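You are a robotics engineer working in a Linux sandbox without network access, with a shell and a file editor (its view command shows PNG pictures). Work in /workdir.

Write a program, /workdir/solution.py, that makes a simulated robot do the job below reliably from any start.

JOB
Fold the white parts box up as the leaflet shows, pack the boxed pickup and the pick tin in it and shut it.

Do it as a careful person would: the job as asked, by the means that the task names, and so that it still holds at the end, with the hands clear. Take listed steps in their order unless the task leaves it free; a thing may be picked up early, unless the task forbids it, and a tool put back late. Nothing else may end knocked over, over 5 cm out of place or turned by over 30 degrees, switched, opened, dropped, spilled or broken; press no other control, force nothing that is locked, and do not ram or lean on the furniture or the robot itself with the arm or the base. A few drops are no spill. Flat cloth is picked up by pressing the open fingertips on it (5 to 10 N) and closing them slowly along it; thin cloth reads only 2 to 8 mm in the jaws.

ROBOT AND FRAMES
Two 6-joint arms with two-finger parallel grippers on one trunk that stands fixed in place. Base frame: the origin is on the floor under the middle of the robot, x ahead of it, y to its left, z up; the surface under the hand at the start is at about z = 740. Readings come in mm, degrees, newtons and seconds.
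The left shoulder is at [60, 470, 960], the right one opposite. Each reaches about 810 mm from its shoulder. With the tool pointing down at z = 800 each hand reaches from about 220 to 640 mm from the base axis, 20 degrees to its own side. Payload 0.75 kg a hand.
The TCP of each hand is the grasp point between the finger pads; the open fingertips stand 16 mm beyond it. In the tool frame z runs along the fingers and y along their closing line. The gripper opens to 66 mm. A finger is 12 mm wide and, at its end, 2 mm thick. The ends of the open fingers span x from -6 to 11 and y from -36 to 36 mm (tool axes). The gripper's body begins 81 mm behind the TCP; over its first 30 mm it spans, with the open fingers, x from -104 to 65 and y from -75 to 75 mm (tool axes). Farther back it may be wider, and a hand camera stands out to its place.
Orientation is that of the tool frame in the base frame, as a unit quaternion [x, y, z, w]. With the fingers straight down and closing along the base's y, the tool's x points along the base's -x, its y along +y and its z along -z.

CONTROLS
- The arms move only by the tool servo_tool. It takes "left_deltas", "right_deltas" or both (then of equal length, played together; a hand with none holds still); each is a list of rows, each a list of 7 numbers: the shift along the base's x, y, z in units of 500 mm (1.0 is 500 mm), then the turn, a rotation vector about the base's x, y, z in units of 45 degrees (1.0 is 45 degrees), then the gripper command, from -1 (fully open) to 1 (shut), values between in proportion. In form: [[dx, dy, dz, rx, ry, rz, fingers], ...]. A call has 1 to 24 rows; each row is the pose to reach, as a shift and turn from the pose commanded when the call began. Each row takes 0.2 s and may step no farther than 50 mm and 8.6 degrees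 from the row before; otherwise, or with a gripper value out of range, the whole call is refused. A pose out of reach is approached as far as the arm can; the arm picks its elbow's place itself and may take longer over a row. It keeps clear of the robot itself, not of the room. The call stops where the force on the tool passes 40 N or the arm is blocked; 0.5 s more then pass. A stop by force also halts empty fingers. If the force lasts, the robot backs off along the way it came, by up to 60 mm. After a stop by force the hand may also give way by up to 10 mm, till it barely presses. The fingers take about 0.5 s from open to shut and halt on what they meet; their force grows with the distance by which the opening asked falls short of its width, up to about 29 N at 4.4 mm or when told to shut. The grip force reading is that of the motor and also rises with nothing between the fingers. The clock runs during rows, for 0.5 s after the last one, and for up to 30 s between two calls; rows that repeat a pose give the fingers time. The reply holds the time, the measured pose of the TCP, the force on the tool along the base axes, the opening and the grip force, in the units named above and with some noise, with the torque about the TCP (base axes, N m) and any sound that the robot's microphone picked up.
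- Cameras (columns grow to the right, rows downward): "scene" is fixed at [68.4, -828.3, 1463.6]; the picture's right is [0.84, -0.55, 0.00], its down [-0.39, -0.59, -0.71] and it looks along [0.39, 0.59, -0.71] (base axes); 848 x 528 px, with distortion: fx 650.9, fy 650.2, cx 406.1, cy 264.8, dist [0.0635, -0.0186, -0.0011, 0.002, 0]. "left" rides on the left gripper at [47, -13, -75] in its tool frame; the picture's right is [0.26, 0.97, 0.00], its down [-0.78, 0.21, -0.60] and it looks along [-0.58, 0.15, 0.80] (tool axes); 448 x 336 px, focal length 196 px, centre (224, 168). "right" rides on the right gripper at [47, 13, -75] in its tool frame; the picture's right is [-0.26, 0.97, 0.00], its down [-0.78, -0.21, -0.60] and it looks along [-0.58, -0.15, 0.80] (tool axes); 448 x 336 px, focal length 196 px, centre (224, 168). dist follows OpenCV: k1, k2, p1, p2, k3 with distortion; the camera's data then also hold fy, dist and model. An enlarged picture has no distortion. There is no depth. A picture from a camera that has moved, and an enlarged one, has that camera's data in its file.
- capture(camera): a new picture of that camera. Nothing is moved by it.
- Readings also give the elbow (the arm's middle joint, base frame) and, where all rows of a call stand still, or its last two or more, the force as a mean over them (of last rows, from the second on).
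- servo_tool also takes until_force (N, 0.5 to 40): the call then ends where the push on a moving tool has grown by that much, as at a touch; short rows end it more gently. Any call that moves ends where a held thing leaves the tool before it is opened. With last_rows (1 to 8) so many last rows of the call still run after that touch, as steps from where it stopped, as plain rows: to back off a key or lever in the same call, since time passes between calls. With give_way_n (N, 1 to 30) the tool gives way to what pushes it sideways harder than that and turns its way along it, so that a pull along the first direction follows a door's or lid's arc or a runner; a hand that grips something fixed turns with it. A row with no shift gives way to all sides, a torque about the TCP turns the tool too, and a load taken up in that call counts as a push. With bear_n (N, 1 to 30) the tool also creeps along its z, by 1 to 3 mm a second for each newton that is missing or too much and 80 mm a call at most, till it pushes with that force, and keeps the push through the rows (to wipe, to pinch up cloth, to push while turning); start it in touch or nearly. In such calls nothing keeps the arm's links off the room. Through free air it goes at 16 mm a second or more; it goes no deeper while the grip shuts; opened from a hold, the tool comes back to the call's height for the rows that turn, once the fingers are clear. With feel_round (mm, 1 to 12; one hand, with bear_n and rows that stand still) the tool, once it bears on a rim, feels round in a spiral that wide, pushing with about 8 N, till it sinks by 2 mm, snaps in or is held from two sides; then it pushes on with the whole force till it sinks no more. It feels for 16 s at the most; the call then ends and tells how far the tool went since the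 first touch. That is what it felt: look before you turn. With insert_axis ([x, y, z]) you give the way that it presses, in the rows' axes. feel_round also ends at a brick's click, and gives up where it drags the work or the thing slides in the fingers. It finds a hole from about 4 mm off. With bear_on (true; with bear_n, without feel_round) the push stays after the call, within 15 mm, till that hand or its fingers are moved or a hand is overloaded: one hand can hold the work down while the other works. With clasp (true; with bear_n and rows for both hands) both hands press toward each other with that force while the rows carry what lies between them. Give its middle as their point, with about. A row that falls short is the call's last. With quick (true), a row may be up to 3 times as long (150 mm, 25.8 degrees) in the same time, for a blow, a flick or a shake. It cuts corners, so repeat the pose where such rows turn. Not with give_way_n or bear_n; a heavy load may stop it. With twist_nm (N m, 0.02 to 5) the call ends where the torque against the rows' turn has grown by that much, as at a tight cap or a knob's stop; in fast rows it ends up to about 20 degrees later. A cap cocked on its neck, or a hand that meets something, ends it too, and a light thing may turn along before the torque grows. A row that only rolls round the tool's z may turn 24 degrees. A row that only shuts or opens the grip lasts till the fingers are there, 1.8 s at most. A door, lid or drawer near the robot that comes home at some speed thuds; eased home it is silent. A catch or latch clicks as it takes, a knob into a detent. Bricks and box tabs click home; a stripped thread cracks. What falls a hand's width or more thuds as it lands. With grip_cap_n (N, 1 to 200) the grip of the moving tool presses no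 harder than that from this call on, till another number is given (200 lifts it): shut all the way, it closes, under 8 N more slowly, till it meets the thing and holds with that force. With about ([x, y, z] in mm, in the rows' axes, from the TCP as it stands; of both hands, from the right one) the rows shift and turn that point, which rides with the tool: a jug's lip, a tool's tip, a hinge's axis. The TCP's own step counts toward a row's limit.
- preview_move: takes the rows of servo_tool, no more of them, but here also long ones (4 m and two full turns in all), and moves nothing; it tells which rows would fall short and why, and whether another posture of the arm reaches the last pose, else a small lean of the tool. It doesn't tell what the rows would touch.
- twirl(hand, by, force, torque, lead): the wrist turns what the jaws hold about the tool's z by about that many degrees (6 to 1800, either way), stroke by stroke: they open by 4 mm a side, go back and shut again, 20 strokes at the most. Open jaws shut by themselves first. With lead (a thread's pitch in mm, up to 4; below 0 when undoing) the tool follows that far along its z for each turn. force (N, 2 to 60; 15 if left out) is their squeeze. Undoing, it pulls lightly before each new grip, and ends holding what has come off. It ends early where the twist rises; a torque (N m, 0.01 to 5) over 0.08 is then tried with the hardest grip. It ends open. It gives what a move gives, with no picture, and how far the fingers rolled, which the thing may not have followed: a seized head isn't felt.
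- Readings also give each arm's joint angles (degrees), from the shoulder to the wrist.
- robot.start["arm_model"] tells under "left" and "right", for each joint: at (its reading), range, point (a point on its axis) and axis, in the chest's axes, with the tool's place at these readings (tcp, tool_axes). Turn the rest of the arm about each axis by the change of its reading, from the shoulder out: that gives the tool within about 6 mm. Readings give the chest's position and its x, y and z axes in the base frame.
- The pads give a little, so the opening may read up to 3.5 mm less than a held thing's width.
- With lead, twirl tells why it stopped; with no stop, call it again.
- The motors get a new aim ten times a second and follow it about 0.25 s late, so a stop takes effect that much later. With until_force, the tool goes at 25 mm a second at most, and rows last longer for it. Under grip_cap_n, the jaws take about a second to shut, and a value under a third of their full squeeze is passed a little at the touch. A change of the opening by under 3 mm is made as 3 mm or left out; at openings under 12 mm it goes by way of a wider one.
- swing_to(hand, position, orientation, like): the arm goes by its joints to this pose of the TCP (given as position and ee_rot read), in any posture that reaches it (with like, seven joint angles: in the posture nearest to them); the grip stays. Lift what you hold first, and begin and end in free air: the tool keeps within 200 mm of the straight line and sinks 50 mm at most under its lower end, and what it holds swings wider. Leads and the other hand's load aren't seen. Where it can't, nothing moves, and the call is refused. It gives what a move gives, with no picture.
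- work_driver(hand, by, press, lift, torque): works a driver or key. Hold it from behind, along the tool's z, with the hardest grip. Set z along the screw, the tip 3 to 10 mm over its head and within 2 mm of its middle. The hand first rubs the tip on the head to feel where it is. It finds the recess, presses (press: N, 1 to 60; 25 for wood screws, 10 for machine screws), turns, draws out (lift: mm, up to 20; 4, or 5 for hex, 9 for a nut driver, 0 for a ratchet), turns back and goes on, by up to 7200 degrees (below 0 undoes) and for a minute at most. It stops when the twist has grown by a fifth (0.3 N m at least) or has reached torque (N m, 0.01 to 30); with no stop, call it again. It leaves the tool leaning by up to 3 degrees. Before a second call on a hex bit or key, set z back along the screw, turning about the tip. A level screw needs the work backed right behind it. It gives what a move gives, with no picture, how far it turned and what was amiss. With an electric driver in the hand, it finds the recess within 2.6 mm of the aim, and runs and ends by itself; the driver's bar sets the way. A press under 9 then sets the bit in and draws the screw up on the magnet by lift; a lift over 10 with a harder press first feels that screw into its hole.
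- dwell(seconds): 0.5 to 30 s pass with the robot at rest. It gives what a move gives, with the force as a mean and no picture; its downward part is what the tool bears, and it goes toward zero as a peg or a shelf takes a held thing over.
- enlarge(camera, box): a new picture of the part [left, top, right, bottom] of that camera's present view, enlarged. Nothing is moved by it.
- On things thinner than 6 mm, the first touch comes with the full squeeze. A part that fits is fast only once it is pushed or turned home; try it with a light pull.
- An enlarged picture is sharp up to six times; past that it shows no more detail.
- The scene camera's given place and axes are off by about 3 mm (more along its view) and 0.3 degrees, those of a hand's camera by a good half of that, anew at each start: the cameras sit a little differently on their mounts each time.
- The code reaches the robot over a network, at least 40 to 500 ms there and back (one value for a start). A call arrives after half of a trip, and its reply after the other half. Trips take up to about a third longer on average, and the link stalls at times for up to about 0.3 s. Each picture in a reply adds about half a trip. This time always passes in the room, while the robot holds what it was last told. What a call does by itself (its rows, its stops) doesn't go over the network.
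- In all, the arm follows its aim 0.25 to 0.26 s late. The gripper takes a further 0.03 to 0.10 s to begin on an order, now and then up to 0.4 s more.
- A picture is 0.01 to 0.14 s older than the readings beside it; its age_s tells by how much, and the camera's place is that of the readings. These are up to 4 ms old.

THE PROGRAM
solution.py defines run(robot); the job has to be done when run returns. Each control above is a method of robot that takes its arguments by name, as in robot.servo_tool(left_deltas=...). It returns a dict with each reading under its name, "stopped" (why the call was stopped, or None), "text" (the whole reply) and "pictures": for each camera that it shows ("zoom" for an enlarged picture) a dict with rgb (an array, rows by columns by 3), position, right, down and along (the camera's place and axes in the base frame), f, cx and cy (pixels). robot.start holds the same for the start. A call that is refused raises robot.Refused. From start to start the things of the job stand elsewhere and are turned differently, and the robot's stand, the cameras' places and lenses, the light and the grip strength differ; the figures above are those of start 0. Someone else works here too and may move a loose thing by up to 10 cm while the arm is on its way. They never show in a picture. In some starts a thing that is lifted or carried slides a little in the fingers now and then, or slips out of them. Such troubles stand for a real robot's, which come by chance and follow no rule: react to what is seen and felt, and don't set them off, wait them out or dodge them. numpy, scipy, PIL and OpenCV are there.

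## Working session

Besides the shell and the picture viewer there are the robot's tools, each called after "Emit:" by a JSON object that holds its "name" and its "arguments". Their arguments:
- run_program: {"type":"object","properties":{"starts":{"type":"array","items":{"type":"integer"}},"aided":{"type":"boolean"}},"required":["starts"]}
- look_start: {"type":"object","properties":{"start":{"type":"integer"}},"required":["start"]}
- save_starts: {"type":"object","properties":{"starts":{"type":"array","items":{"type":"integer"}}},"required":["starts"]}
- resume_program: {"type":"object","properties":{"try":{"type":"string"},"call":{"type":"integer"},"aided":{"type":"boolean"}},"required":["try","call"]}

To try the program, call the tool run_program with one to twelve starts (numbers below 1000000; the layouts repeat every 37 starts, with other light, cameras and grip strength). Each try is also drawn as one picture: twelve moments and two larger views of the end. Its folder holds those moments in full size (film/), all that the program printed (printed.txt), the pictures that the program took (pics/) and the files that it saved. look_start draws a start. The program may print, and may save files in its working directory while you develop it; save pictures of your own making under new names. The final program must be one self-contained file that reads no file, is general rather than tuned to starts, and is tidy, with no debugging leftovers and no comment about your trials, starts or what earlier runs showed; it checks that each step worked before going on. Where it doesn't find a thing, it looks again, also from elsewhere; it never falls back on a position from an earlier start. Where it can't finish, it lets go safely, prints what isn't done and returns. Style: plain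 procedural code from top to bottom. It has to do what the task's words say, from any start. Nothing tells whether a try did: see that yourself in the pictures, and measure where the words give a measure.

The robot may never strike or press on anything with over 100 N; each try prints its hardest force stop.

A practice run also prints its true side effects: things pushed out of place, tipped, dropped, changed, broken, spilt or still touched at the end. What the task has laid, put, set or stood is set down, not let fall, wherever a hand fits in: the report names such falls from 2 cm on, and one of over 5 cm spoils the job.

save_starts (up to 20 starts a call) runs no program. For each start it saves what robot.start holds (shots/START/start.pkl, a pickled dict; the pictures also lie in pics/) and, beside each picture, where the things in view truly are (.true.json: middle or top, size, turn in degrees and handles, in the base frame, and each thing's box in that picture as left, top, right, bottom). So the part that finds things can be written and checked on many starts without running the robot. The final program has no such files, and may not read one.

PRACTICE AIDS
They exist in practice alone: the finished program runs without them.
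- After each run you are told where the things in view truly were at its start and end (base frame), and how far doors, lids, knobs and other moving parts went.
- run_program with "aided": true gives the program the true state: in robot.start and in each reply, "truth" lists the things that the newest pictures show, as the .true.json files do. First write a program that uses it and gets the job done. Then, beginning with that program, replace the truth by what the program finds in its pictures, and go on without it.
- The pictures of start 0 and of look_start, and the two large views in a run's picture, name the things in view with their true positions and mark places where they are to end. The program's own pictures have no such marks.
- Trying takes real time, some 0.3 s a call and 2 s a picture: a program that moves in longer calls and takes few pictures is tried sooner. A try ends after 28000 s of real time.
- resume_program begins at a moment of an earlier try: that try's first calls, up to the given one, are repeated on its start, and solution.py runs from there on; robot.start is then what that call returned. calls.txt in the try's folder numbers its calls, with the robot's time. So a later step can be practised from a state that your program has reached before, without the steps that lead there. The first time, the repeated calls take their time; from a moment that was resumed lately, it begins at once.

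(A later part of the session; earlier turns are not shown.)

```bash
cd /workdir; cat src/d_move.py; cat src/e_plan.py
```

```text
# ---------------------------------------------------------------- moving the soft arms
# Each joint is a spring with dry friction. A plan is a list of true joint angles, joint torques
# to bear on the work and openings; the command leads the plan by what spring and friction take.

STIFFNESS = np.radians([64, 240, 227, 20, 37, 10])     # N m a degree
DOWN = turn(0, 180, 0)
FULL = 66.
NO_PUSH = np.zeros(3)
ARMS = {}


def joints(hand):
    """True joint angles by the last readings."""
    return inverse(hand, *read_pose(NOW['reply'], hand)) + MEAN[ERRORS[hand][:6]]


def opening(hand):
    return NOW['reply'][hand + '_gripper_width']


def tip_of(gap=0, finger=0):
    """Tool coordinates of the inner edge of one fingertip (+1 or -1), or of the middle (0)."""
    return np.array([2.5, finger * gap / 2, 16])


def tool_in_box(hand, tip):
    """Where a point of the tool is, and the tool's axes, in the box frame."""
    (p, R), (origin, axes) = forward(hand, joints(hand))[:2], box_pose()
    return (p + R @ tip - origin) @ axes, axes.T @ R


def sag_and_friction(hand, q, torque):
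    """Degrees that the joints hang back under the arm's weight, and that their friction takes."""
    points = forward(hand, q)[3]
    elbow, wrist = (points[2:4] - SHOULDER[hand]) @ [cos(q[0]), sin(q[0]), 0]
    weight = np.array([0, .016 * wrist, .012 * (wrist - elbow), 0, 0, 0])
    load = np.abs(weight - torque) * [0, 1, 1, 0, 0, 0]
    return weight * .12, np.array([.09, .12, .1, .1, .2, .2]) + .1 * load


def adopt(hand):
    """Go on from where the arm is."""
    ARMS[hand].update(q=joints(hand), torque=np.zeros(6), way=np.zeros(6))


def settle(hand):
    """At the start and after a stop, the robot's own command is what keeps the arm where it is."""
    q = inverse(hand, *read_pose(NOW['reply'], hand))
    ARMS[hand]['command'] = forward(hand, q - sag_and_friction(hand, q, 0)[0] - ARMS[hand]['sag'])[:2]
    adopt(hand)


def solve(hand, point, R, tip):
    """Joint angles that put a point of the tool at a point of the box frame; None if there are none."""
    origin, axes = box_pose()
    q = inverse(hand, origin + axes @ (point - R @ tip), axes @ R)
    return q if q is not None and (q > JOINT_LOW).all() and (q < JOINT_HIGH).all() else None


def step_at(hand, point, R, tip, gap, push=NO_PUSH, twist=NO_PUSH):
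    """One step of a plan; push (N) and twist (N m) are what the tool puts on the work there."""
    q = solve(hand, np.asarray(point, float), R, tip)
    if q is None:
        raise Failed(f'the {hand} hand cannot reach its work')
    p, tool, joint_axes, points = forward(hand, q)
    axes = box_pose()[1]
    torque = np.cross(joint_axes, p + tool @ tip - points) @ (axes @ push) / 1000 + joint_axes @ (axes @ twist)
    return q, torque, gap


def line(hand, point, R, tip, gap, push=NO_PUSH, pace=10., after=None, least=1):
    """Plan a straight move of a point of the tool, at pace mm a row."""
    q, torque, _ = after[-1] if after else (ARMS[hand]['q'], ARMS[hand]['torque'], None)
    (p, R0), (origin, axes) = forward(hand, q)[:2], box_pose()
    start, R0 = (p + R0 @ tip - origin) @ axes, axes.T @ R0
    spin = turn_of(R @ R0.T)
    last = step_at(hand, point, R, tip, gap, np.asarray(push, float))
    count = int(np.ceil(max(1, least, np.linalg.norm(point - start) / pace, np.linalg.norm(spin) / 6,
                            np.abs((last[1] - torque) / STIFFNESS).max() / 1.5)))
    plan = list(after or [])
    for part in np.arange(1, count + 1) / count:
        q = step_at(hand, start + part * (point - start), turn(part * spin) @ R0, tip, gap)[0]
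        plan.append((q, torque + part * (last[1] - torque), gap))
    return plan


def through(hand, poses, pace=7.):
    """Plan a move through poses (point, R, tip, gap, push), with the opening changing evenly on the way."""
    plan, before = [], ARMS[hand]['gap']
    for point, R, tip, gap, push in poses:
        done = len(plan)
        plan = line(hand, point, R, tip, gap, push, pace=pace, after=plan, least=abs(gap - before) / pace)
        gaps = np.linspace(before, gap, len(plan) - done + 1)[1:]
        plan[done:], before = [(q, torque, gap) for (q, torque, _), gap in zip(plan[done:], gaps)], gap
    return plan


def arc(hand, goal, gap, after=None):
    """Plan a move by the joints through free air."""
    q = after[-1][0] if after else ARMS[hand]['q']
    count = int(np.ceil(max(1, np.abs((goal - q) / [4, 4, 5, 7, 7, 7]).max())))
    return list(after or []) + [(q + part * (goal - q), np.zeros(6), gap) for part in np.arange(1, count + 1) / count]


def rows_of(hand, plan):
    """Commanded poses for a plan, in small enough steps; the quicker fingers get theirs a row later."""
    arm, rows = ARMS[hand], []
    p0, R0 = arm['command']
    for q, torque, gap in plan:
        arm['way'] = np.clip(arm['way'] + (q - arm['q'] + (torque - arm['torque']) / STIFFNESS) / .15, -1, 1)
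        sag, friction = sag_and_friction(hand, q, torque)
        lead = torque / STIFFNESS + friction * arm['way'] - sag - arm['sag']
        p, R = forward(hand, q - MEAN[ERRORS[hand][:6]] + lead)[:2]
        spin = turn_of(R @ R0.T)
        count = int(max(np.linalg.norm(p - p0) / 49, np.linalg.norm(spin) / 8.5)) + 1
        rows += [(p0 + part * (p - p0), turn(part * spin) @ R0, arm['gap']) for part in np.arange(1, count + 1) / count]
        p0, R0 = p, R
        arm.update(q=q, torque=torque, gap=gap)
    return rows + [(p0, R0, arm['gap'])]


def send(**call):
    """One call to the arms; False if it is refused or stopped, or falls short."""
    try:
        NOW['reply'] = reply = NOW['robot'].servo_tool(**call)
    except NOW['robot'].Refused:
        log('   REFUSED')  # DEV
        return False
    note(reply)  # DEV
    NOW['clicks'] += reply['text'].count('click')
    return not reply['stopped'] and 'out of reach' not in reply['text']


def play(plans, **limits):
    """Play the hands' plans together; False if the robot stopped them."""
    rows = {hand: rows_of(hand, plan) for hand, plan in plans.items()}
    count = max(map(len, rows.values()))
    for first in range(0, count, 24):
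        deltas = {}
        for hand, own in rows.items():
            p0, R0 = ARMS[hand]['command']
            part = (own + own[-1:] * count)[first:min(first + 24, count)]
            deltas[hand + '_deltas'] = [[*map(float, (p - p0) / 500), *map(float, turn_of(R @ R0.T) / 45),
                                         float(np.clip(1 - 2 * gap / FULL, -1, 1))] for p, R, gap in part]
            ARMS[hand]['command'] = part[-1][:2]
        if not send(**deltas, **limits):
            for hand in rows:
                settle(hand)
            return False
    return True


def follow(hand, poses, pace=7., **limits):
    """Move through poses one call at a time, going on where a panel slips off a finger."""
    slipped = False
    for pose in poses:
        for _ in range(3):
            if play({hand: through(hand, [pose], pace)}, **limits):
                if slipped:
                    learn_sag(hand)
                slipped = False
                break
            if 'left the tool' not in str(NOW['reply']['stopped']):
                raise Failed(f'the {hand} hand was stopped')
            slipped = True
        rep('    .', hand, pose[2])  # DEV


def learn_sag(hand):
    """In free air, put the miss of the last move down to the arm's sag."""
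    arm = ARMS[hand]
    miss = joints(hand) - arm['q']
    if np.abs(miss + arm['sag']).max() > 5:
        arm['sag'] = np.zeros(6)
        settle(hand)
    else:
        arm.update(sag=arm['sag'] + miss, q=arm['q'] + miss)


def start_up(robot):
    NOW.update(robot=robot, reply=robot.start, mount={}, clicks=0, edge=ROBOT_PLATE[0], leaflet=np.full(PLAN.shape[:2], 999.))
    MEAN[PLACE] = 400, -100, 0      # only the viewpoint from which the search reckons the blank's outline
    for hand in HANDS:
        (p, R), (eye, axes) = read_pose(robot.start, hand), camera_axes(robot.start['pictures'][hand])
        NOW['mount'][hand] = ((eye - p) @ R, R.T @ axes)
        ARMS[hand] = dict(sag=np.zeros(6), gap=opening(hand))
        settle(hand)
    NOW['overview'] = prepare(robot.start['pictures']['scene'], 'scene')


# ---------------------------------------------------------------- choosing poses

ROBOT_PLATE = (178., 850.)      # the robot's own base plate reaches to this x and this z
HAND_SHAPE = np.array(          # balls round the gripper, tool frame: x, y, z, radius
    [(0, y, z, 24) for y in (-54, -27, 0, 27, 54) for z in (-100, -125)]
    + [(0, 0, z, 38) for z in (-140, -170, -200)]
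    + [(-85, 0, -110, 32), (-85, 0, -135, 32), (-50, 0, -130, 22), (50, 0, -80, 26)], float)
FRONTWARD = np.array([0., 1., 0.])
SIDEWAYS = [(abs(sideways) / 3, (finger, sideways)) for finger in (1, -1) for sideways in range(-30, 31, 10)]


def leaning(out, finger, lean=0., sideways=0.):
    """Tool axes that close along out, with one finger away from it and the hand leaning toward it."""
    upright = np.array([np.cross(finger * out, UP), -finger * out, -UP]).T
    return turn(lean * np.cross(UP, out)) @ turn(sideways * out) @ upright


def hand_balls(hand, q, gap):
    """Middles (base frame) and radii of balls round the hand and forearm, then round the fingers."""
    p, R, _, points = forward(hand, q)
    fingers = [(0, side * (gap / 2 + .2 * back), 16 - back, 4 + .3 * back) for side in (1, -1) for back in (10, 35, 60)]
    shape = np.vstack([HAND_SHAPE, fingers])
    forearm = np.linspace(points[3], points[2], 7)[1:]
    return np.vstack([forearm, p + shape[:, :3] @ R.T]), np.r_[np.full(6, 34.), shape[:, 3]]


def arm_balls(hand, fingers_only):
    """Middles and radii of balls that fill a whole arm as it stands, or its fingers."""
    q = joints(hand)
    p, R, _, points = forward(hand, q)
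    fingers = np.array([(0, side * (opening(hand) / 2 + .2 * back), 16 - back, 4 + .3 * back)
                        for side in (1, -1) for back in range(5, 65, 7)])
    balls = [(p + fingers[:, :3] @ R.T, fingers[:, 3])]
    if not fingers_only:
        bend = SHOULDER[hand] + turn(0, 0, q[0]) @ turn(0, q[1], 0) @ (UPPER_ARM * UP)
        balls += [hand_balls(hand, q, opening(hand)), (np.linspace(points[2], points[3], 13), np.full(13, 40)),
                  (np.linspace(SHOULDER[hand], bend, 13), np.full(13, 45)), (SHOULDER[hand] - [0 * UP, 90 * UP], [85, 95])]
    return [np.concatenate(column) for column in zip(*balls)]


def card_distance(points, frames):
    """Distance of points of the box frame from the nearest panel."""
    nearest = np.full(len(points), np.inf)
    for name, (R, shift) in frames.items():
        own, poly = (points - shift) @ R, np.array(PANELS[name][3])
        beside = np.maximum(np.maximum(poly.min(0) - own[:, :2], own[:, :2] - poly.max(0)), 0)
        nearest = np.minimum(nearest, np.sqrt((beside ** 2).sum(1) + own[:, 2] ** 2))
    return nearest


def clearance(hand, q, gap, frames):
    """How far a hand keeps from the other, the robot's plate, the card and the leaflet, which leans back."""
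    balls, radii = hand_balls(hand, q, gap)
    other = HANDS[hand == 'left']
    others, other_radii = hand_balls(other, ARMS[other]['q'], ARMS[other]['gap'])
    apart = (np.linalg.norm(balls[:, None] - others, axis=2) - radii[:, None] - other_radii).min() - 10
    as_read = hand_balls(hand, q - MEAN[ERRORS[hand][:6]], gap)[0]
    plate = np.linalg.norm(np.maximum(np.minimum(balls, as_read)[:, [0, 2]] - ROBOT_PLATE, 0), axis=1)
    body = in_box(balls[:-6])
    card = np.minimum(card_distance(body, frames), body[:, 2]) - radii[:-6]
    leaflet = np.maximum(NOW['leaflet'][cells(balls)] + .25 * (balls[:, 2] - BENCH), balls[:, 2] - BENCH - 280)
    return min(apart, (plate - radii).min(), card.min() + 5, (leaflet - radii).min())


def ease(hand, q, gap, frames):
    """How far a pose keeps from the joints' limits and from all around it, roughly in mm."""
    if q is None:
        return -99.
    limits = min(2 * (67 - q[1]), q[2] - 28, q[4] - 10, 2 * (122 - q[4]), 110 - abs(q[3]), 172 - abs(q[5]))
    return limits if limits < 0 else min(limits, clearance(hand, q, gap, frames))


def easiest(hand, options, poses_of, frames=None):
    """Of (cost, option) pairs, the margin and option whose poses (point, R, tip, gap) are easiest for the arm."""
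    frames, best = frames or panel_frames(MEAN[3:17]), (-np.inf, -99., None)
    for cost, option in sorted(options, key=lambda pair: pair[0]):
        if 25 - cost > best[0]:
            margin = min(25, *(ease(hand, solve(hand, *pose[:3]), pose[3], frames) for pose in poses_of(option)))
            score = margin - cost - 100 * (margin < 0)
            best = max(best, (score, margin, option), key=lambda entry: entry[0])
    return best[1:]


def choose(hand, options, poses_of, frames=None, least=0.):
    margin, option = easiest(hand, options, poses_of, frames)
    log(f'  choose {hand} margin {margin:.0f}', option if len(str(option)) < 30 else '')  # DEV
    if margin < least:
        raise Failed(f'the {hand} hand has no room for its work')
    return option


def homeward(hand, point):
    return unit((in_box(SHOULDER[hand]) - point) * [1, 1, 0])


def postures(hand, point, yaws=range(-180, 180, 30)):
    """Tool axes, with a cost, that point down or lean back toward the hand's own shoulder."""
    axis = np.cross(UP, homeward(hand, point))
    return [(lean / 6 + abs(off) / 30 + abs(yaw) / 180, turn(lean * turn(0, 0, off) @ axis) @ turn(0, 0, yaw) @ DOWN)
            for lean in (0, 12, 24, 36, 48) for off in ((0, -35, 35) if lean else (0,)) for yaw in yaws]


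# ---------------------------------------------------------------- getting about

def above(hand, point, R, tip, height):
    """The point at some height over another, drawn in toward the shoulder as far as the arm needs."""
    for back in range(0, 200, 10):
        top = np.r_[point[:2], max(point[2], height)] + back * homeward(hand, point)
        q = solve(hand, top, R, tip)
        if q is not None and q[2] > 24:
            return top
    raise Failed(f'the {hand} hand cannot get over its work')


def rise(hand, height):
    """Plan a move straight up, if the fingertips are lower than a height."""
    point, R = tool_in_box(hand, tip_of())
    if ARMS[hand]['torque'].any():
        adopt(hand)
    if point[2] > height - 10:
        return []
    return line(hand, above(hand, point, R, tip_of(), height), R, tip_of(), ARMS[hand]['gap'], pace=25)


def flight(hand, goal, gap, height):
    """Plan the lowest clear way to the joint angles that goal gives for a height."""
    frames, ways = panel_frames(MEAN[3:17]), []
    for extra in (0, 40, 80, 130, 190):
        start = rise(hand, height + extra)
        plan = arc(hand, goal(height + extra), gap, start)
        ways.append((min(clearance(hand, q, gap, frames) for q, _, _ in plan[len(start):]), plan))
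        if ways[-1][0] > 3:
            break
    if len(ways) > 1: log('  flight', hand, [round(w[0]) for w in ways])  # DEV
    return max(ways, key=lambda way: way[0])[1]


def glide(hand, plan, most=99.):
    """Move through free air, to end no farther than so many mm off."""
    if not play({hand: plan}):
        raise Failed(f'the {hand} hand was stopped on its way')
    miss = np.linalg.norm(forward(hand, joints(hand))[0] - forward(hand, plan[-1][0])[0])
    if most < 99 and miss > 5: log(f'   glide miss {miss:.1f}')  # DEV
    if miss > most:
        raise Failed(f'the {hand} hand meets something on its way')
    learn_sag(hand)


def fly(hand, point, R, tip, gap, height=95., check=False):
    """Go to a pose in free air, over anything lower than a height; check has the hand look before it sinks."""
    glide(hand, flight(hand, lambda height: solve(hand, above(hand, point, R, tip, height), R, tip), gap, height))
    if check:
        watch(hand)
    top = above(hand, point, R, tip, min(height, point[2] + 50))
    plan = line(hand, top, R, tip, gap, pace=25) if tool_in_box(hand, tip)[0][2] > top[2] + 10 else []
    if np.linalg.norm(tool_in_box(hand, tip)[0] - point) > 5 or plan:
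        glide(hand, line(hand, point, R, tip, gap, pace=20, after=plan), 11)


def choose_parking(hand):
    """Turn the resting arm as far outward as it takes to clear the scene camera's view of the bench."""
    eye, scored = camera_pose(NOW['overview'])[0], []
    for outward in range(0, 121, 20):
        spin = turn(0, 0, outward * np.sign(SHOULDER[hand][1]))
        q = inverse(hand, SHOULDER[hand] + spin @ [240, 0, -10], spin @ DOWN)
        p, _, _, points = forward(hand, q)
        arm = np.vstack([np.linspace(a, b, 8) for a, b in zip(points[1:4], [points[2], points[3], p])])
        inside = ([300, 500] - np.abs(onto_bench(eye, arm)[:, :2] - [430, -30])).min(1)
        scored.append((inside.clip(0, 100).sum() + outward, outward, q))
    ARMS[hand]['parked'] = min(scored)[2]


def park(*hands, height=110.):
    for hand in hands:
        if np.abs(ARMS[hand]['q'] - ARMS[hand]['parked']).max() > 6:
            glide(hand, flight(hand, lambda _: ARMS[hand]['parked'], FULL, height))


def lowest_tip(R):
    """The corner of the closed fingertips that meets a level face first."""
    return tip_of() - np.clip(R[2] * [40, 14, 0], [-6, -2, 0], [6, 2, 0])


def touch_down(hand, point, R, tip, gap, force, approach=16 * UP):
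    """Set a point of the tool on the work from above and press on it."""
    fly(hand, point + approach, R, tip, gap, check=True)
    glide(hand, line(hand, point + 6 * UP, R, tip, gap, pace=4))
    plan = line(hand, point, R, tip, gap, pace=3)
    if not play({hand: line(hand, point, R, tip, gap, push=-force * UP, after=plan)}):
        raise Failed(f'the {hand} hand was stopped as it pressed')


def holds(hand, spots):
    """Ways to press on some spots of the blank, given best first, with the hand leaning to its own side."""
    origin, axes = box_pose()
    return [(4 * rank + abs(lean - 24) / 6 + abs(yaw) / 180,
             (np.r_[spot, 2 * HALF_CARD], turn(0, 0, yaw) @ turn(0, way * lean, 0) @ DOWN))
            for rank, spot in enumerate(spots) if (origin + axes[:, :2] @ spot)[0] > NOW['edge'] + 20
            for yaw in range(-180, 180, 20) for lean in (12, 24, 36, 45) for way in (1, -1)
            if way * sin(yaw + MEAN[2]) * SHOULDER[hand][1] > 250]


def hold_down(hand, spots):
    """Hold the blank on the bench with both fingertips of the open hand."""
    if not ARMS[hand]['torque'].any():
        park(HANDS[hand == 'left'])
        point, R = choose(hand, holds(hand, spots), lambda option: [(*option, tip_of(), FULL)])
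        touch_down(hand, point, R, lowest_tip(R), FULL, 14)


def lift_off(*hands):
    """Take the pressure off first, so that nothing is dragged, then rise."""
    plans = {}
    for hand in hands:
        point, R = tool_in_box(hand, tip_of())
        plans[hand] = line(hand, point + 2 * UP, R, tip_of(), ARMS[hand]['gap'])
        plans[hand] = line(hand, point + 12 * UP, R, tip_of(), ARMS[hand]['gap'], after=plans[hand])
    play(plans)


# ---------------------------------------------------------------- looking

def close_up():
    origin, axes = box_pose()
    return photo('scene', origin + axes @ [0, -70, 0], 230)


def watch(hand):
    """Make sure, from where the hand is, that the blank is where it was."""
    before = MEAN[PLACE].copy()
    if not (look([photo(hand)], 2) or look([close_up()], 6)) or np.abs(MEAN[PLACE] - before).max() > 14:
        raise Failed('the box is not where it was')


def view_from(hand, point, yaw=0., lean=0.):
    """A picture from the hand, held about so with its fingertips at a point; None if it cannot get there."""
    options = [(cost + abs(turn_of(R @ DOWN.T)[2] - yaw) / 10 + abs(np.degrees(np.arccos(-R[2, 2])) - lean) / 2, R)
               for cost, R in postures(hand, point)]
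    margin, R = easiest(hand, options, lambda R: [(point, R, tip_of(), FULL)])
    if margin > 0:
        fly(hand, point, R, tip_of(), FULL)
        return photo(hand)


def views(*spots):
    """Pictures of the bench: the scene camera's, then the hands' from high over some spots (hand, x, y)."""
    park(*HANDS)
    yield photo('scene')
    for hand, x, y in spots:
        picture = view_from(hand, in_box([x, y, BENCH + 230]))
        if picture:
            yield picture
        park(hand)


def find_blank(moved=8., unsure=None):
    """Look for the blank where it should be, then all over the bench."""
    if moved and look([close_up()], moved, unsure):
        return
    for picture in views(('right', 380, -200), ('left', 380, 50), ('right', 380, -350)):
        if locate(picture, sure_panels(unsure or {})) and look([picture], 1, unsure):
            look([close_up()], 3)
            return
    raise Failed('the box is nowhere to be seen')


def arms_hide(creases):
    """Whether the arms stand between the scene camera and some panels."""
    corners = [corners for name, corners in zip(PANELS, panel_corners()) if name in creases]
    return sample(behind_robot(NOW['overview']), project(NOW['overview'], np.vstack(corners))[None]).mean() > .2


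def measure(hand, **unsure):
    """See where some creases have come to rest; each is given as (least, likeliest, most)."""
    for crease, (_, likeliest, _) in unsure.items():
        MEAN[FOLD[crease]] = likeliest
    unsure = {crease: (least, most) for crease, (least, _, most) in unsure.items()}
    near = photo(hand)
    if arms_hide(unsure):
        park(hand)
    if not look([close_up(), near], 6, unsure):
        let_go()
        find_blank(0, unsure)


def calibrate(hand):
    """Find the arm's joint and camera errors from views of the flat blank."""
    side, seen = (1 if hand == 'left' else -1), 0
    for height, v, lean, yaw in ((170, 90, 12, 0), (70, 70, 0, 60), (70, 70, 12, -60), (70, 50, 36, 0), (70, 90, 24, 30)):
        spots = [np.array([u, side * (v + more), height]) for more in (0, 70, 140) for u in (-30., 40.)]
        picture = next(filter(None, (view_from(hand, spot, side * yaw, lean) for spot in spots)), None)
        seen += bool(picture) and look([picture])
    park(hand)
    if seen < 3:
        raise Failed(f'the {hand} hand cannot see the blank')
```

```bash
cd /workdir; sed -n '705,725p' runs/062_start88/calls.txt | cut -c1-260; grep -n "STEP\|CHECKPOINT\|FAILED" runs/062_start88/log.txt; awk '/STEP crease/{f=1} /STEP pack/{f=0} f' runs/062_start88/log.txt | cut -c1-200 | tail -50
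```

```text
705 1463.5 s servo_tool
706 1465.4 s servo_tool
707 1466.4 s servo_tool
708 1469.1 s servo_tool
709 1469.3 s capture
710 1471.0 s servo_tool
711 1473.3 s servo_tool
712 1476.2 s servo_tool
713 1481.7 s servo_tool
714 1487.1 s servo_tool
715 1489.4 s servo_tool
716 1491.3 s servo_tool
717 1493.3 s servo_tool
718 1493.5 s capture
719 1493.7 s enlarge
720 1498.3 s servo_tool
721 1498.4 s capture
722 1499.8 s servo_tool
723 1501.8 s servo_tool
724 1505.2 s servo_tool
725 1510.7 s servo_tool
1:STEP get_ready 0
24:CHECKPOINT get_ready call 38
25:STEP raise_sides 0
117:CHECKPOINT raise_sides call 229
118:STEP turn_ears_in 0
183:CHECKPOINT turn_ears_in call 340
184:STEP close_front 0
207:CHECKPOINT curled call 381
233:CHECKPOINT broken call 412
266:CHECKPOINT close_front call 465
267:STEP raise_wings_and_flap 0
362:CHECKPOINT raise_wings_and_flap call 636
363:STEP pack 0
387:CHECKPOINT pack call 689
388:STEP shut 0
411:FAILED the lid does not come up 
412:STEP shut 1
433:FAILED the lid does not come up 
434:STEP shut 2
456:FAILED the lid does not come up 
457:STEP shut 3
478:FAILED the lid does not come up 
```

```bash
cd /workdir; cat src/f_fold.py; cat src/i_run.py
```

```text
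# ---------------------------------------------------------------- sliding the blank

def slide(goal, force):
    """Press closed fingertips on the blank and slide it toward a place (x, y, turn); turning takes both hands.
    False if they are stopped."""
    shift, spin = np.r_[goal[:2] - MEAN[:2], 0] @ turn(0, 0, MEAN[2]), np.clip(goal[2] - MEAN[2], -35, 35)
    front = [(0, 110), (0, 165), (55, 110), (55, 165)] if angle('front') + angle('top') < 2 else []
    empty = not any(packed(item) for item in PLACES)

    def grip(hand, spots):
        return easiest(hand, holds(hand, spots), lambda option: [
            (point, option[1], tip_of(), 0) for point in (option[0], turn(0, 0, spin) @ option[0] + shift)])

    grips = {'left': grip('left', front + [(0, 20), (35, 20)] * empty), 'right': grip('right', [(0, -210), (0, -160), (35, -210)])}
    if abs(spin) < 2.5 or min(margin for margin, _ in grips.values()) < 3:
        spin = 0.
        grips = {'right': grip('right', [(0, -20), (35, -20)] * empty + [(0, -160), (0, -210)])}
        if grips['right'][0] < 3:
            grips = {'left': grip('left', [(0, -20), (35, -20)] * empty + front)}
    log('  slide', MEAN[:3], goal, {hand: round(grip[0]) for hand, grip in grips.items()})  # DEV
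    count, plans = int(max(2, (np.linalg.norm(shift) + 4 * abs(spin)) / 8)), {}
    for hand, (margin, hold) in grips.items():
        if margin < 0:
            raise Failed('no hand can slide the box')
        touch_down(hand, *hold, lowest_tip(hold[1]), 0, force)
    for hand, (_, (point, R)) in grips.items():
        path = [turn(0, 0, part * spin) @ point + part * shift for part in np.linspace(0, 1, count + 1)]
        plans[hand] = [step_at(hand, b, R, lowest_tip(R), 0, force * (.45 * unit(b - a) - UP)) for a, b in zip(path, path[1:])]
        plans[hand].append(step_at(hand, path[-1], R, lowest_tip(R), 0, -force * UP))
    done = play(plans)
    for hand in grips: rep('  slid', hand)  # DEV
    lift_off(*grips)
    if done:
        MEAN[PLACE] = goal[0], goal[1], MEAN[2] + spin
    return done


def work_x(panel=''):
    """The floor's x for work on a panel: well on the bench, and for the far ones well off the leaflet."""
    room = NOW['leaflet'][cells([(540, y) for y in range(-280, 80, 20)])].min() if panel.startswith('far') else 99
    return max(392 - np.clip(50 - room, 0, 36), NOW['edge'] + 98)


def bring_to(y, panel=''):
    """Slide the blank, square to the bench, to where a panel is in reach."""
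    goal = np.array([work_x(panel), y, 0])
    if not panel.startswith('far') and NOW['leaflet'][cells(in_box(np.vstack(panel_corners())) + goal)].min() < 5:
        goal[1] = max(y, FRONT_WORK)
    along = np.mean(PANELS[panel][3], 0)[1] if panel.startswith('near') else 0
    force, anew = 9., NOW.pop('retrying', False)
    for attempt in range(8):
        miss = MEAN[PLACE] - goal
        too_near = miss[0] - along * sin(miss[2]) < -12
        if (np.abs(miss) < [12, 20, 6]).all() and not too_near and (attempt or not anew):
            return
        let_go()
        if not slide(goal + [6 * (too_near and along != 0), 0, 0], force):
            force = max(4, force - 3)
        park(*HANDS)
        find_blank()
    raise Failed('the box does not slide to its place')


# ---------------------------------------------------------------- folding with one hand
# One fingertip presses on the card inside a crease. The other takes the panel by its cut edge,
# and the hand rolls about the first. Card springs back to about 0.6 of a fold, so it takes a
# few bites, and the last one folds the panel far over.

PINCHES = {     # crease: a point on it, the way out from it, the panel's width
    'far side': ((86.5, -15), (1, 0), 51.7), 'near side': ((-86.5, -15), (-1, 0), 51.7),
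    'far wing': ((82.5, -222), (1, 0), 44.), 'near wing': ((-82.5, -222), (-1, 0), 44.),
    'flap': ((0, -287), (0, -1), 44.7), 'top': ((0, 132.5), (0, 1), 56.8)}


def bite(hand, crease, fold, overfold):
    """Roll up a panel that stands at the angle fold, a high one to overfold; gives where it should come to rest."""
    hinge, out, width = PINCHES[crease]
    out = np.r_[out, 0.]
    reach, depth = width * cos(fold) + HALF_CARD * sin(fold), max(0, width * sin(fold) - 3)
    spare = 5 if fold < 55 else 9
    inset = np.clip(FULL - spare - reach, 5, 8 if fold < 10 else 45)
    most = min(42, np.degrees(np.arctan2(27, inset)))
    anchor = np.r_[hinge, 2 * HALF_CARD] - inset * out
    gap = min(FULL, inset + reach + spare)

    def sticking(roll):
        """The panel's angle while its edge stays on the finger where it was taken."""
        return roll + np.degrees(np.arcsin(min(.95, (depth + inset * sin(roll)) / width)))

    def span(roll, fold):
        """The opening at which the outer finger holds the panel at an angle."""
        if fold - roll < 90:
            return width * cos(fold - roll) + HALF_CARD * sin(fold - roll) + inset * cos(roll) - 3 * sin(roll)
        return (HALF_CARD + inset * sin(fold) + 3.3 * cos(fold)) / sin(fold - roll)

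    def pose(option, roll, gap):
        finger, sideways = option
        tip = tip_of(gap, finger) + [6 * finger * np.sign(sideways), 0, 0]
        return anchor, leaning(out, finger, -roll, sideways), tip, gap

    def steps(stages, squeeze):
        return {hand: [step_at(hand, *pose(option, roll, gap)[:3], max(0, gap - squeeze), (roll / 14 - 17) * UP)
                       for roll, gap in stages]}

    rolling = [(roll, span(roll, sticking(roll))) for roll in np.linspace(0, most, 18)]
    while -width * cos(overfold) > inset - 2 + (width * sin(overfold) - HALF_CARD) * sin(most) / cos(most):
        overfold -= 1
    closing = [(most, gap) for gap in np.linspace(rolling[-1][1], span(most, overfold), 9)[1:]] if fold > 32 else []
    option = choose(hand, SIDEWAYS, lambda option: [pose(option, *stage) for stage in [(0, gap)] + rolling[5::4] + closing[-1:]],
                    least=-4 * (crease == 'near wing'))
    tilt = -2.8 if fold < 4 else 0
    touch_down(hand, *pose(option, tilt, gap), 17)
    rep(f'bite {crease} {fold:.0f}', hand, pose(option, 0, gap)[2])  # DEV
    if not closing:
        play(steps([(tilt, inset + reach)], FULL), grip_cap_n=10.5)
        log(f'  gripped {opening(hand)} expected {inset + reach:.1f}')  # DEV
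        for part in (rolling[:6], rolling[6:9], rolling[9:12], rolling[12:]) if fold < 12 else [rolling[1::2]]:
            play(steps(part, FULL))
            if fold < 12: rep('   roll', hand, pose(option, 0, opening(hand))[2])  # DEV
    elif play(steps([(0, inset + reach)] + rolling[1::2], 2), grip_cap_n=10):
        play(steps(closing, 2), grip_cap_n=18)
    rep(f'done inset {inset:.0f}', hand, pose(option, 0, opening(hand))[2])  # DEV
    tip = pose(option, 0, FULL)[2]
    for _ in range(3):
        gap = min(FULL, opening(hand) + 2)
        anchor, R = tool_in_box(hand, pose(option, 0, gap)[2])
        plan = [step_at(hand, anchor, R, pose(option, 0, gap)[2], gap, -5 * UP)
                for gap in np.linspace(gap, FULL, 2 + int((FULL - gap) / 7))[1:]]
        plan = line(hand, anchor + 3 * UP, R, tip, FULL, after=plan + plan[-1:])
        away = above(hand, anchor - 45 * R[:, 2] + 45 * UP, R, tip, 0)
        if play({hand: line(hand, away, R, tip, FULL, pace=20, after=plan)}):
            break
    return max(fold, .6 * (overfold if closing else sticking(most)) - 6)


def fold_up(hand, crease, goal, overfold, y):
    """Bite after bite, till the panel rests at the goal's angle or higher."""
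    for attempt in itertools.count():
        if angle(crease) >= goal:
            return
        if attempt == 8:
            raise Failed(f'the {crease} does not stay up')
        bring_to(y, crease)
        fold = angle(crease)
        rest = bite(hand, crease, fold, overfold)
        ears = {ear: (-26, angle(ear), 4) for ear in carried_by(crease)[1:] if rest > 60}
        measure(hand, **{crease: (max(fold - 15, -2), rest, min(rest + 14, 97))}, **ears)


def curl_inner_wall():
    """Two bites bend the inner wall up far enough for a fingertip to get under it."""
    for _ in range(5):
        fold = angle('top') + angle('inner')
        if fold >= 13:
            return
        bring_to(FRONT_WORK)
        bite('left', 'top', fold, 100)
        expect(FOLD['top'], 4 if fold < 4 else 9, .5)
        measure('left', inner=(-10, angle('top'), 30))
    raise Failed('the inner wall does not come up')


# ---------------------------------------------------------------- folding with both hands

def press_side(hand, side, overfold):
    """Closed fingertips press a standing side wall far over, so that it springs back to upright; gives how far."""
    s = 1 if side == 'far' else -1
    inward = np.array([-s, 0, 0.])

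    def pose(R, fold, force):
        along, across = sin(fold) * UP - cos(fold) * inward, sin(fold) * inward + cos(fold) * UP
        return np.array([s * 86.5, -15, HALF_CARD]) + 43 * along - HALF_CARD * across, R, tip_of(), 0, force * across

    start = min(52, angle(side + ' side') - 18)
    options = [(abs(lean) / 3 + abs(back) / 3, turn(lean, 0, 0) @ turn(0, back, 0) @ turn(0, 0, yaw) @ DOWN)
               for lean in (0, 12, 24) for back in (0, -12) for yaw in (90, -90)]
    R = choose(hand, options, lambda R: [pose(R, fold, 0)[:4] for fold in (start, 170)])
    fly(hand, *pose(R, start, 0)[:4], check=True)
    play({hand: through(hand, [pose(R, *stage) for stage in ((70, 0), (90, .5), (110, 1.5), (130, 2.5), (145, 4))])})
    for force in range(5, 27, 2):
        free = play({hand: through(hand, [pose(R, overfold + 2, force)])})
        u, _, z = tool_in_box(hand, tip_of())[0]
        fold = 183 - np.degrees(np.arctan2(z - HALF_CARD, 86.5 - abs(u)))
        if force > 12: rep(f'press {side} {force} {fold:.1f}', hand)  # DEV
        if not free or fold > overfold - .7:
            break
    play({hand: through(hand, [pose(R, *stage) for stage in ((150, 2), (130, 1), (110, 0), (90, 0), (65, 0))])})
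    play({hand: rise(hand, 95)})
    measure(hand, **{side + ' side': (68, 89, 98)}, **{f'{side} {end} ear': (-44, -26, 0) for end in ('front', 'back')})
    return fold


def fold_ear(hand, side, end):
    """Low down, the outer finger sweeps an ear in; then the inner one pinches it flat to the side wall."""
    s, e = (1 if side == 'far' else -1), (1 if end == 'front' else -1)
    inward, onward = np.array([-s, 0, 0.]), np.array([0, e, 0.])
    ear = f'{side} {end} ear'

    def pose(option, outer, fold, gap, force=0.):
        """One finger's corner on the ear's outer face; the inner one has the other outside the wall."""
        finger, lean = option
        along, across = sin(fold) * inward + cos(fold) * onward, cos(fold) * inward - sin(fold) * onward
        point = np.array([s * 86.5, e * 79, 9.5 + 15 * sin(lean)]) + 44 * along - HALF_CARD * across
        gap += 0 if outer else 44 * sin(fold)
        R = leaning(inward, finger, -4 if outer else 4, s * e * lean)
        tip = tip_of(gap, finger if outer else -finger) - [6 * np.sign(onward @ R[:, 0]), 0, 0]
        return point, R, tip, gap, force * across

    sweep = [(True, min(angle(ear), -28) - 24, 44), (True, 0, 36, .5)] + [(True, fold, 30, 1.2) for fold in range(20, 101, 20)]
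    sweep += [(True, fold, 30) for fold in (80, 55, 30)]
    pinch = [(False, max(angle(ear), 50) - 25, 17)] + [(False, fold, 9, 1) for fold in (60, 80, 100)]
    pinch += [(False, 120, 6), (False, 140, 4), (False, 158, 2), (False, 175, 0), (False, 176, 0), (False, 177, 0)]
    pinch += [(False, 150, 8), (False, 120, 12), (False, 95, 14), (False, 70, 15)]
    stroke = sweep if angle(ear) < 42 else pinch
    options = [(abs(lean - 20) / 2, (finger, lean)) for finger in (1, -1) for lean in (12, 20, 28)]
    option = choose(hand, options, lambda option: [pose(option, *stage)[:4] for stage in stroke[::3]])
    fly(hand, *pose(option, *stroke[0])[:4], height=80, check=True)
    for first in range(1, len(stroke), 3):
        for _ in range(2):
            if play({hand: through(hand, [pose(option, *stage) for stage in stroke[first:first + 3]])}, grip_cap_n=15):
                break
            if first > 6:
                break
        rep(ear, hand, pose(option, *stroke[first:first + 3][-1])[2])  # DEV
    play({hand: rise(hand, 95)})
    wall = {side + ' side': (78, angle(side + ' side'), 94)}
    measure(hand, **wall, **{ear: (-36, 53, 70) if stroke is sweep else (30, 95, 104)})


def on_inner_wall(option, folds, along, force=0., off=0., low=14.):
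    """One fingertip on the inner wall's outer face, some way along from its crease; the other backs the front wall, low down."""
    finger, sideways = option
    frames = panel_frames(np.r_[folds, np.zeros(11)])
    axes, shift = frames['inner']
    point = axes @ [0, 139.5 + along, -HALF_CARD] + shift + off * FRONTWARD
    across, up = 83.1 - point[1], point[2] - low
    if sum(folds) < 165:
        lean, gap = np.interp(folds[0], [0, 60], [42, 55]), np.interp(folds[0], [15, 75], [0, FULL])
    else:
        lean, gap = np.clip(np.degrees(np.arctan2(up, across)), 0, 55), min(FULL, np.hypot(up, across))
    return point, leaning(FRONTWARD, finger, lean, sideways), tip_of(gap, finger), gap, force * axes[:, 2]


def on_front_wall(option, fold, force=0., off=0.):
    """The lower fingertip on the front wall's outer face, with the upper one well over the inner wall."""
    finger, sideways = option
    axes, shift = frames_with(front=fold)['front']
    point = axes @ [0, 81.6 + 36, -HALF_CARD] + shift + off * FRONTWARD
    return point, leaning(FRONTWARD, finger, 55, sideways), tip_of(FULL, -finger), FULL, force * axes[:, 2]


def stroke_front(hand, stages, folds=()):
    """Push the front wall through some folds, if any, then the inner wall through some stages."""
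    def poses(option):
        return [on_front_wall(option, *fold) for fold in folds] + [on_inner_wall(option, *stage) for stage in stages]

    option = choose(hand, SIDEWAYS, lambda option: [pose[:4] for pose in poses(option)[::3]], frames_with(front=90, top=90, inner=90))
    fly(hand, *poses(option)[0][:4], check=True)
    follow(hand, poses(option)[1:], grip_cap_n=200)
    return option


def raise_front(hand):
    """A fingertip under the curled inner wall raises the front wall, far enough for it to stay half up."""
    front, top, inner = now = angle('front'), angle('top'), angle('inner')
    stages = [(now, 36, 0, 32), (now, 36, .5, 8)]
    stages += [((fold, top + 9, inner + 14), 36, 1.5) for fold in (15, 30, 45, 60, 74, 86) if fold > front]
    stroke_front(hand, stages + [((fold, top + 3, inner + 4), 36) for fold in (58, 28)])
    play({hand: rise(hand, 140)})
    expect(FOLD['top'], top + 5, 2)
    measure(hand, front=(front, 44, 60), inner=(inner - 8, inner + 3, inner + 20))


def break_wall_top(hand):
    """Clamp the inner wall and the narrow top together and bend them over, so that the top's crease gives.
    It would else stay stiff and leave all the fold to its neighbour."""
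    def pose(option, front, top, inner, gap, along=3.):
        finger, sideways = option
        frames = frames_with(front=front, top=top, inner=inner)
        axes, shift = frames['top' if along < 7 else 'inner']
        R = leaning(FRONTWARD, finger, 90 - front - top - inner, sideways)
        return axes @ [0, 132.5 + along, 0] + shift, R, tip_of() + [6 * finger * np.sign(sideways), 0, 0], gap, NO_PUSH

    front, top, inner = now = angle('front'), angle('top'), angle('inner')
    bent = [(40, fold, 0, 0) for fold in (35, 50) if fold > top + inner] + [(35, 65, 0, 0), (30, 80, 0, 0)]
    stages = [(*now, 56, 75), (*now, 46, 30), (*now, 30), (front, top + inner, 0, 0)] + bent
    stages += [(38, 55, 0, 0), (42, 40, 4, 0), (42, 38, 8, 44), (42, 38, 8, 56, 75)]
    option = choose(hand, SIDEWAYS, lambda option: [pose(option, *stage)[:4] for stage in stages])
    fly(hand, *pose(option, *stages[0])[:4], height=130)
    follow(hand, [pose(option, *stage) for stage in stages[1:]], grip_cap_n=200)
    expect(FOLD['inner'], min(inner, 12), 3)
    measure(hand, front=(25, 42, 56), top=(0, 40, 56))


def pinch_front(hand, finger, sideways):
    """Close the double wall. The hand rocks as it squeezes, to lift the tabs, which would else wedge on the floor."""
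    height = tool_in_box(hand, tip_of(opening(hand), finger))[0][2]

    def rock(lean, gap):
        point = np.array([0, 83.1 - max(gap, min(opening(hand), gap + 12), 8) / 2, height])
        play({hand: line(hand, point, leaning(FRONTWARD, finger, lean, sideways), tip_of(), gap, least=4)})
        fine(f'pinch {lean}')  # DEV

    for lean, gap in ((-2, 28), (2, 20), (6, 12), (6, 0), (0, 0)):
        rock(lean, gap)
    for _ in range(4):
        if opening(hand) > 9.5:
            for lean in (-6, 0, 7, 0):
                rock(lean, 0)
    return height


def roll_front(hand):
    """Roll the inner wall over the ears, pinch the double wall and drag its tabs into their slots; False if it does not close."""
    front, top, inner = now = angle('front'), angle('top'), angle('inner')
    if top + inner < 75:
        folds, stages = [], [(now, 22, 0, 25), (now, 22, .5, 5)]
        stages += [((fold, top + 5, inner + 5), 22, 1.5) for fold in (62, 76) if fold > front]
        stages += [((86, max(top + 5, 42), 32), 22, 2), ((87, 60, 32), 23, 3), ((87, 78, 32), 26, 3), ((88, 86, 38), 34, 2)]
    else:
        folds = [(40, 0, 36), (40, 0), (55, 1), (72, 2), (90, 3.5)]
        stages = [((90, 50, 38), 32, 0, 0, 32), ((90, 64, 48), 36, .5, 0, 28), ((90, 74, 50), 40, 1, 0, 20)]
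    finger, sideways = stroke_front(hand, stages + [((90, 84, 52), 43), ((90, 86, 64), 43)], folds)
    point, R = np.array([0, 78.5, pinch_front(hand, finger, sideways)]), leaning(FRONTWARD, finger, 0, sideways)
    closed = 6 < opening(hand) < 11
    if closed:
        for down, force, squeeze in ((0, 8, 18), (2, 14, 18), (4, 16, 14), (6, 14, 10)):
            play({hand: line(hand, point - down * UP, R, tip_of(), 0, -force * UP, least=5)}, grip_cap_n=squeeze)
            fine('drag')  # DEV
        play({hand: line(hand, point - 6 * UP, R, tip_of(), 30, -6 * UP, least=3)})
    else:
        play({hand: line(hand, point, R, tip_of(), 56, least=5)})
    play({hand: rise(hand, 95)})
    fine('up')  # DEV
    return closed


def lock_front(hand):
    """Press the top of the double wall square over each tab; True if both have clicked into their slots."""
    for u in (47, -47):
        point = np.array([u, 76.5, 55.])
        R = choose(hand, postures(hand, point, (-90, 90)), lambda R: [(point, R, tip_of(), 0)])
        touch_down(hand, point, R, lowest_tip(R), 0, 3)
        for force in (12, 20, 25, 25):
            if not play({hand: line(hand, point, R, lowest_tip(R), 0, -force * UP, least=5)}):
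                break
        fine('lock')  # DEV
        lift_off(hand)
    return NOW['clicks'] >= 2
# ---------------------------------------------------------------- the job

SIDE_WORK, FRONT_WORK, PACKING, LID_WORK = -95., -35., 10., -55.    # the floor's y at which each part is in reach


def survey():
    """With the arms aside, find the blank and the things to pack, and map the bench."""
    find_blank(0)
    picture = photo('scene')
    for item in ITEMS:
        see_item(picture, item)
    map_room(picture)


def get_ready():
    survey()
    for hand in HANDS:
        calibrate(hand)
    survey()


def raise_sides():
    if min(angle('far side'), angle('near side')) < 60:
        clear_way()
    for side in ('far', 'near'):
        fold_up('right', side + ' side', 62, 147, SIDE_WORK)
    for side, overfold in (('far', 155.5), ('near', 157.)):
        for _ in range(4):
            if angle(side + ' side') < 87.8:
                bring_to(SIDE_WORK)
                hold_down('left', [(0, 160), (0, 110)])
                overfold = press_side('right', side, overfold) + np.clip(90 - angle(side + ' side'), 0, 5)
        if angle(side + ' side') < 85:
            raise Failed(f'the {side} side does not stay upright')
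    let_go()


def turn_ears_in():
    for end, hand, holder, y in (('back', 'right', 'left', SIDE_WORK), ('front', 'left', 'right', FRONT_WORK)):
        for side in ('near', 'far') if end == 'back' else ('far', 'near'):
            ear = f'{side} {end} ear'
            for _ in range(5):
                if angle(ear) < 86:
                    bring_to(y, ear)
                    hold_down(holder, [(0, v * np.sign(SHOULDER[holder][1])) for v in (60, 110)])
                    fold_ear(hand, side, end)
            if angle(ear) < 86:
                raise Failed(f'the {ear} does not stay in')
        let_go()


def close_front():
    if angle('front') < 10:
        NOW['clicks'] = 0
        curl_inner_wall()
    bring_to(FRONT_WORK)
    hold_down('right', [(0, -50), (0, -110)])
    checkpoint('curled')  # DEV
    for attempt in itertools.count():
        curl = angle('top') + angle('inner')
        if curl >= 75 or curl >= 42 and angle('front') >= 28:
            break
        if attempt == 5:
            raise Failed('the front wall does not stay bent')
        if angle('front') < 28:
            raise_front('left')
        else:
            break_wall_top('left')
        hold_down('right', [(0, -50), (0, -110)])
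    checkpoint('broken')  # DEV
    if angle('front') < 80 and not roll_front('left'):
        expect(FOLD['top'], 55, 4)
        raise Failed('the inner wall does not go down')
    square = [FOLD[crease] for crease in ('front', 'far side', 'near side', 'far front ear', 'near front ear')]
    expect(square + [FOLD['top'], FOLD['inner']], [89.5] * 5 + [80, 99], [.7] * 5 + [4, 4])
    if not lock_front('left'):
        expect(FOLD['top'], 55, 4)
        raise Failed('the tabs do not click home')
    expect(square + [FOLD['top'], FOLD['inner']], 89.7, .3)
    let_go()


def raise_wings_and_flap():
    for wing in ('far wing', 'near wing'):
        fold_up('right', wing, 90, 168, FRONT_WORK)
    fold_up('right', 'flap', 50, 100, FRONT_WORK)
    near = view_from('right', np.array([0., -215, 110]))
    park('right')
    if not look([close_up()] + [near] * bool(near), 3, SPRUNG[raise_wings_and_flap]):
        raise Failed('the box is not where it was')
    if min(angle('far wing'), angle('near wing')) < 87 or angle('flap') < 47:
        raise Failed('the wings and the flap do not stay up')


def let_go():
    """Take the pressure off, back each hand out the way its fingers point, and park it."""
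    for hand in ('right', 'left'):
        point, R = tool_in_box(hand, tip_of())
        if hand == 'left' and any(holding(item) for item in ITEMS):
            play({hand: line(hand, np.r_[point[:2], 6], R, tip_of(), 0, pace=5)}, until_force=8)
            settle(hand)
            point = tool_in_box(hand, tip_of())[0]
        if point[2] < 150:
            if ARMS[hand]['torque'].any():
                lift_off(hand)
            point, R = tool_in_box(hand, tip_of())
            gap = min(FULL, max(ARMS[hand]['gap'], opening(hand) + 8 * (opening(hand) > 2)))
            plan = line(hand, point, R, tip_of(), gap, least=2)
            play({hand: line(hand, above(hand, point - 45 * R[:, 2] + 15 * UP, R, tip_of(), 0), R, tip_of(), gap, pace=15, after=plan)})
        park(hand)


STEPS = (get_ready, raise_sides, turn_ears_in, close_front, raise_wings_and_flap, pack, shut)
SPRUNG = {      # creases that may stand anywhere in these ranges when a step is broken off
    raise_sides: {crease: (-2, 96) if 'side' in crease else (-44, 4) for crease in CREASES if 'side' in crease or 'ear' in crease},
    turn_ears_in: {crease: (76, 96) if 'side' in crease else (-44, 104) for crease in CREASES if 'side' in crease or 'ear' in crease},
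    close_front: {'front': (-2, 92), 'inner': (-10, 66)},
    raise_wings_and_flap: {'far wing': (-2, 96), 'near wing': (-2, 96), 'flap': (-2, 80)},
    shut: {'back': (-2, 92), 'lid': (-8, 96), 'flap': (20, 95)}}


def work(step):
    """Do a step, with a fresh look before each new attempt; False if it cannot be done."""
    for attempt in range(4):
        try:
            log('STEP', step.__name__, attempt)  # DEV
            NOW['retrying'] = attempt > 0
            if attempt:
                let_go()
                find_blank(8, SPRUNG.get(step))
            step()
            checkpoint(step.__name__)  # DEV
            return True
        except Exception as trouble:
            print(f'{step.__name__}: {trouble}')
            log('FAILED', trouble, '' if isinstance(trouble, Failed) else __import__('traceback').format_exc())  # DEV
            DEV['fails'] = DEV.get('fails', 0) + 1  # DEV
            if DEV.get('strict') or DEV['fails'] > DEV.get('most', 99): return False  # DEV
    return False


def run(robot):
    start_up(robot)
    for hand in HANDS:
        choose_parking(hand)
    for number, step in enumerate(STEPS):
        if not work(step):
            print('Not done:', ', '.join(step.__name__.replace('_', ' ') for step in STEPS[number:]))
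            with contextlib.suppress(Failed):
                let_go()
            return
    print('The box is folded, packed and shut.')
```

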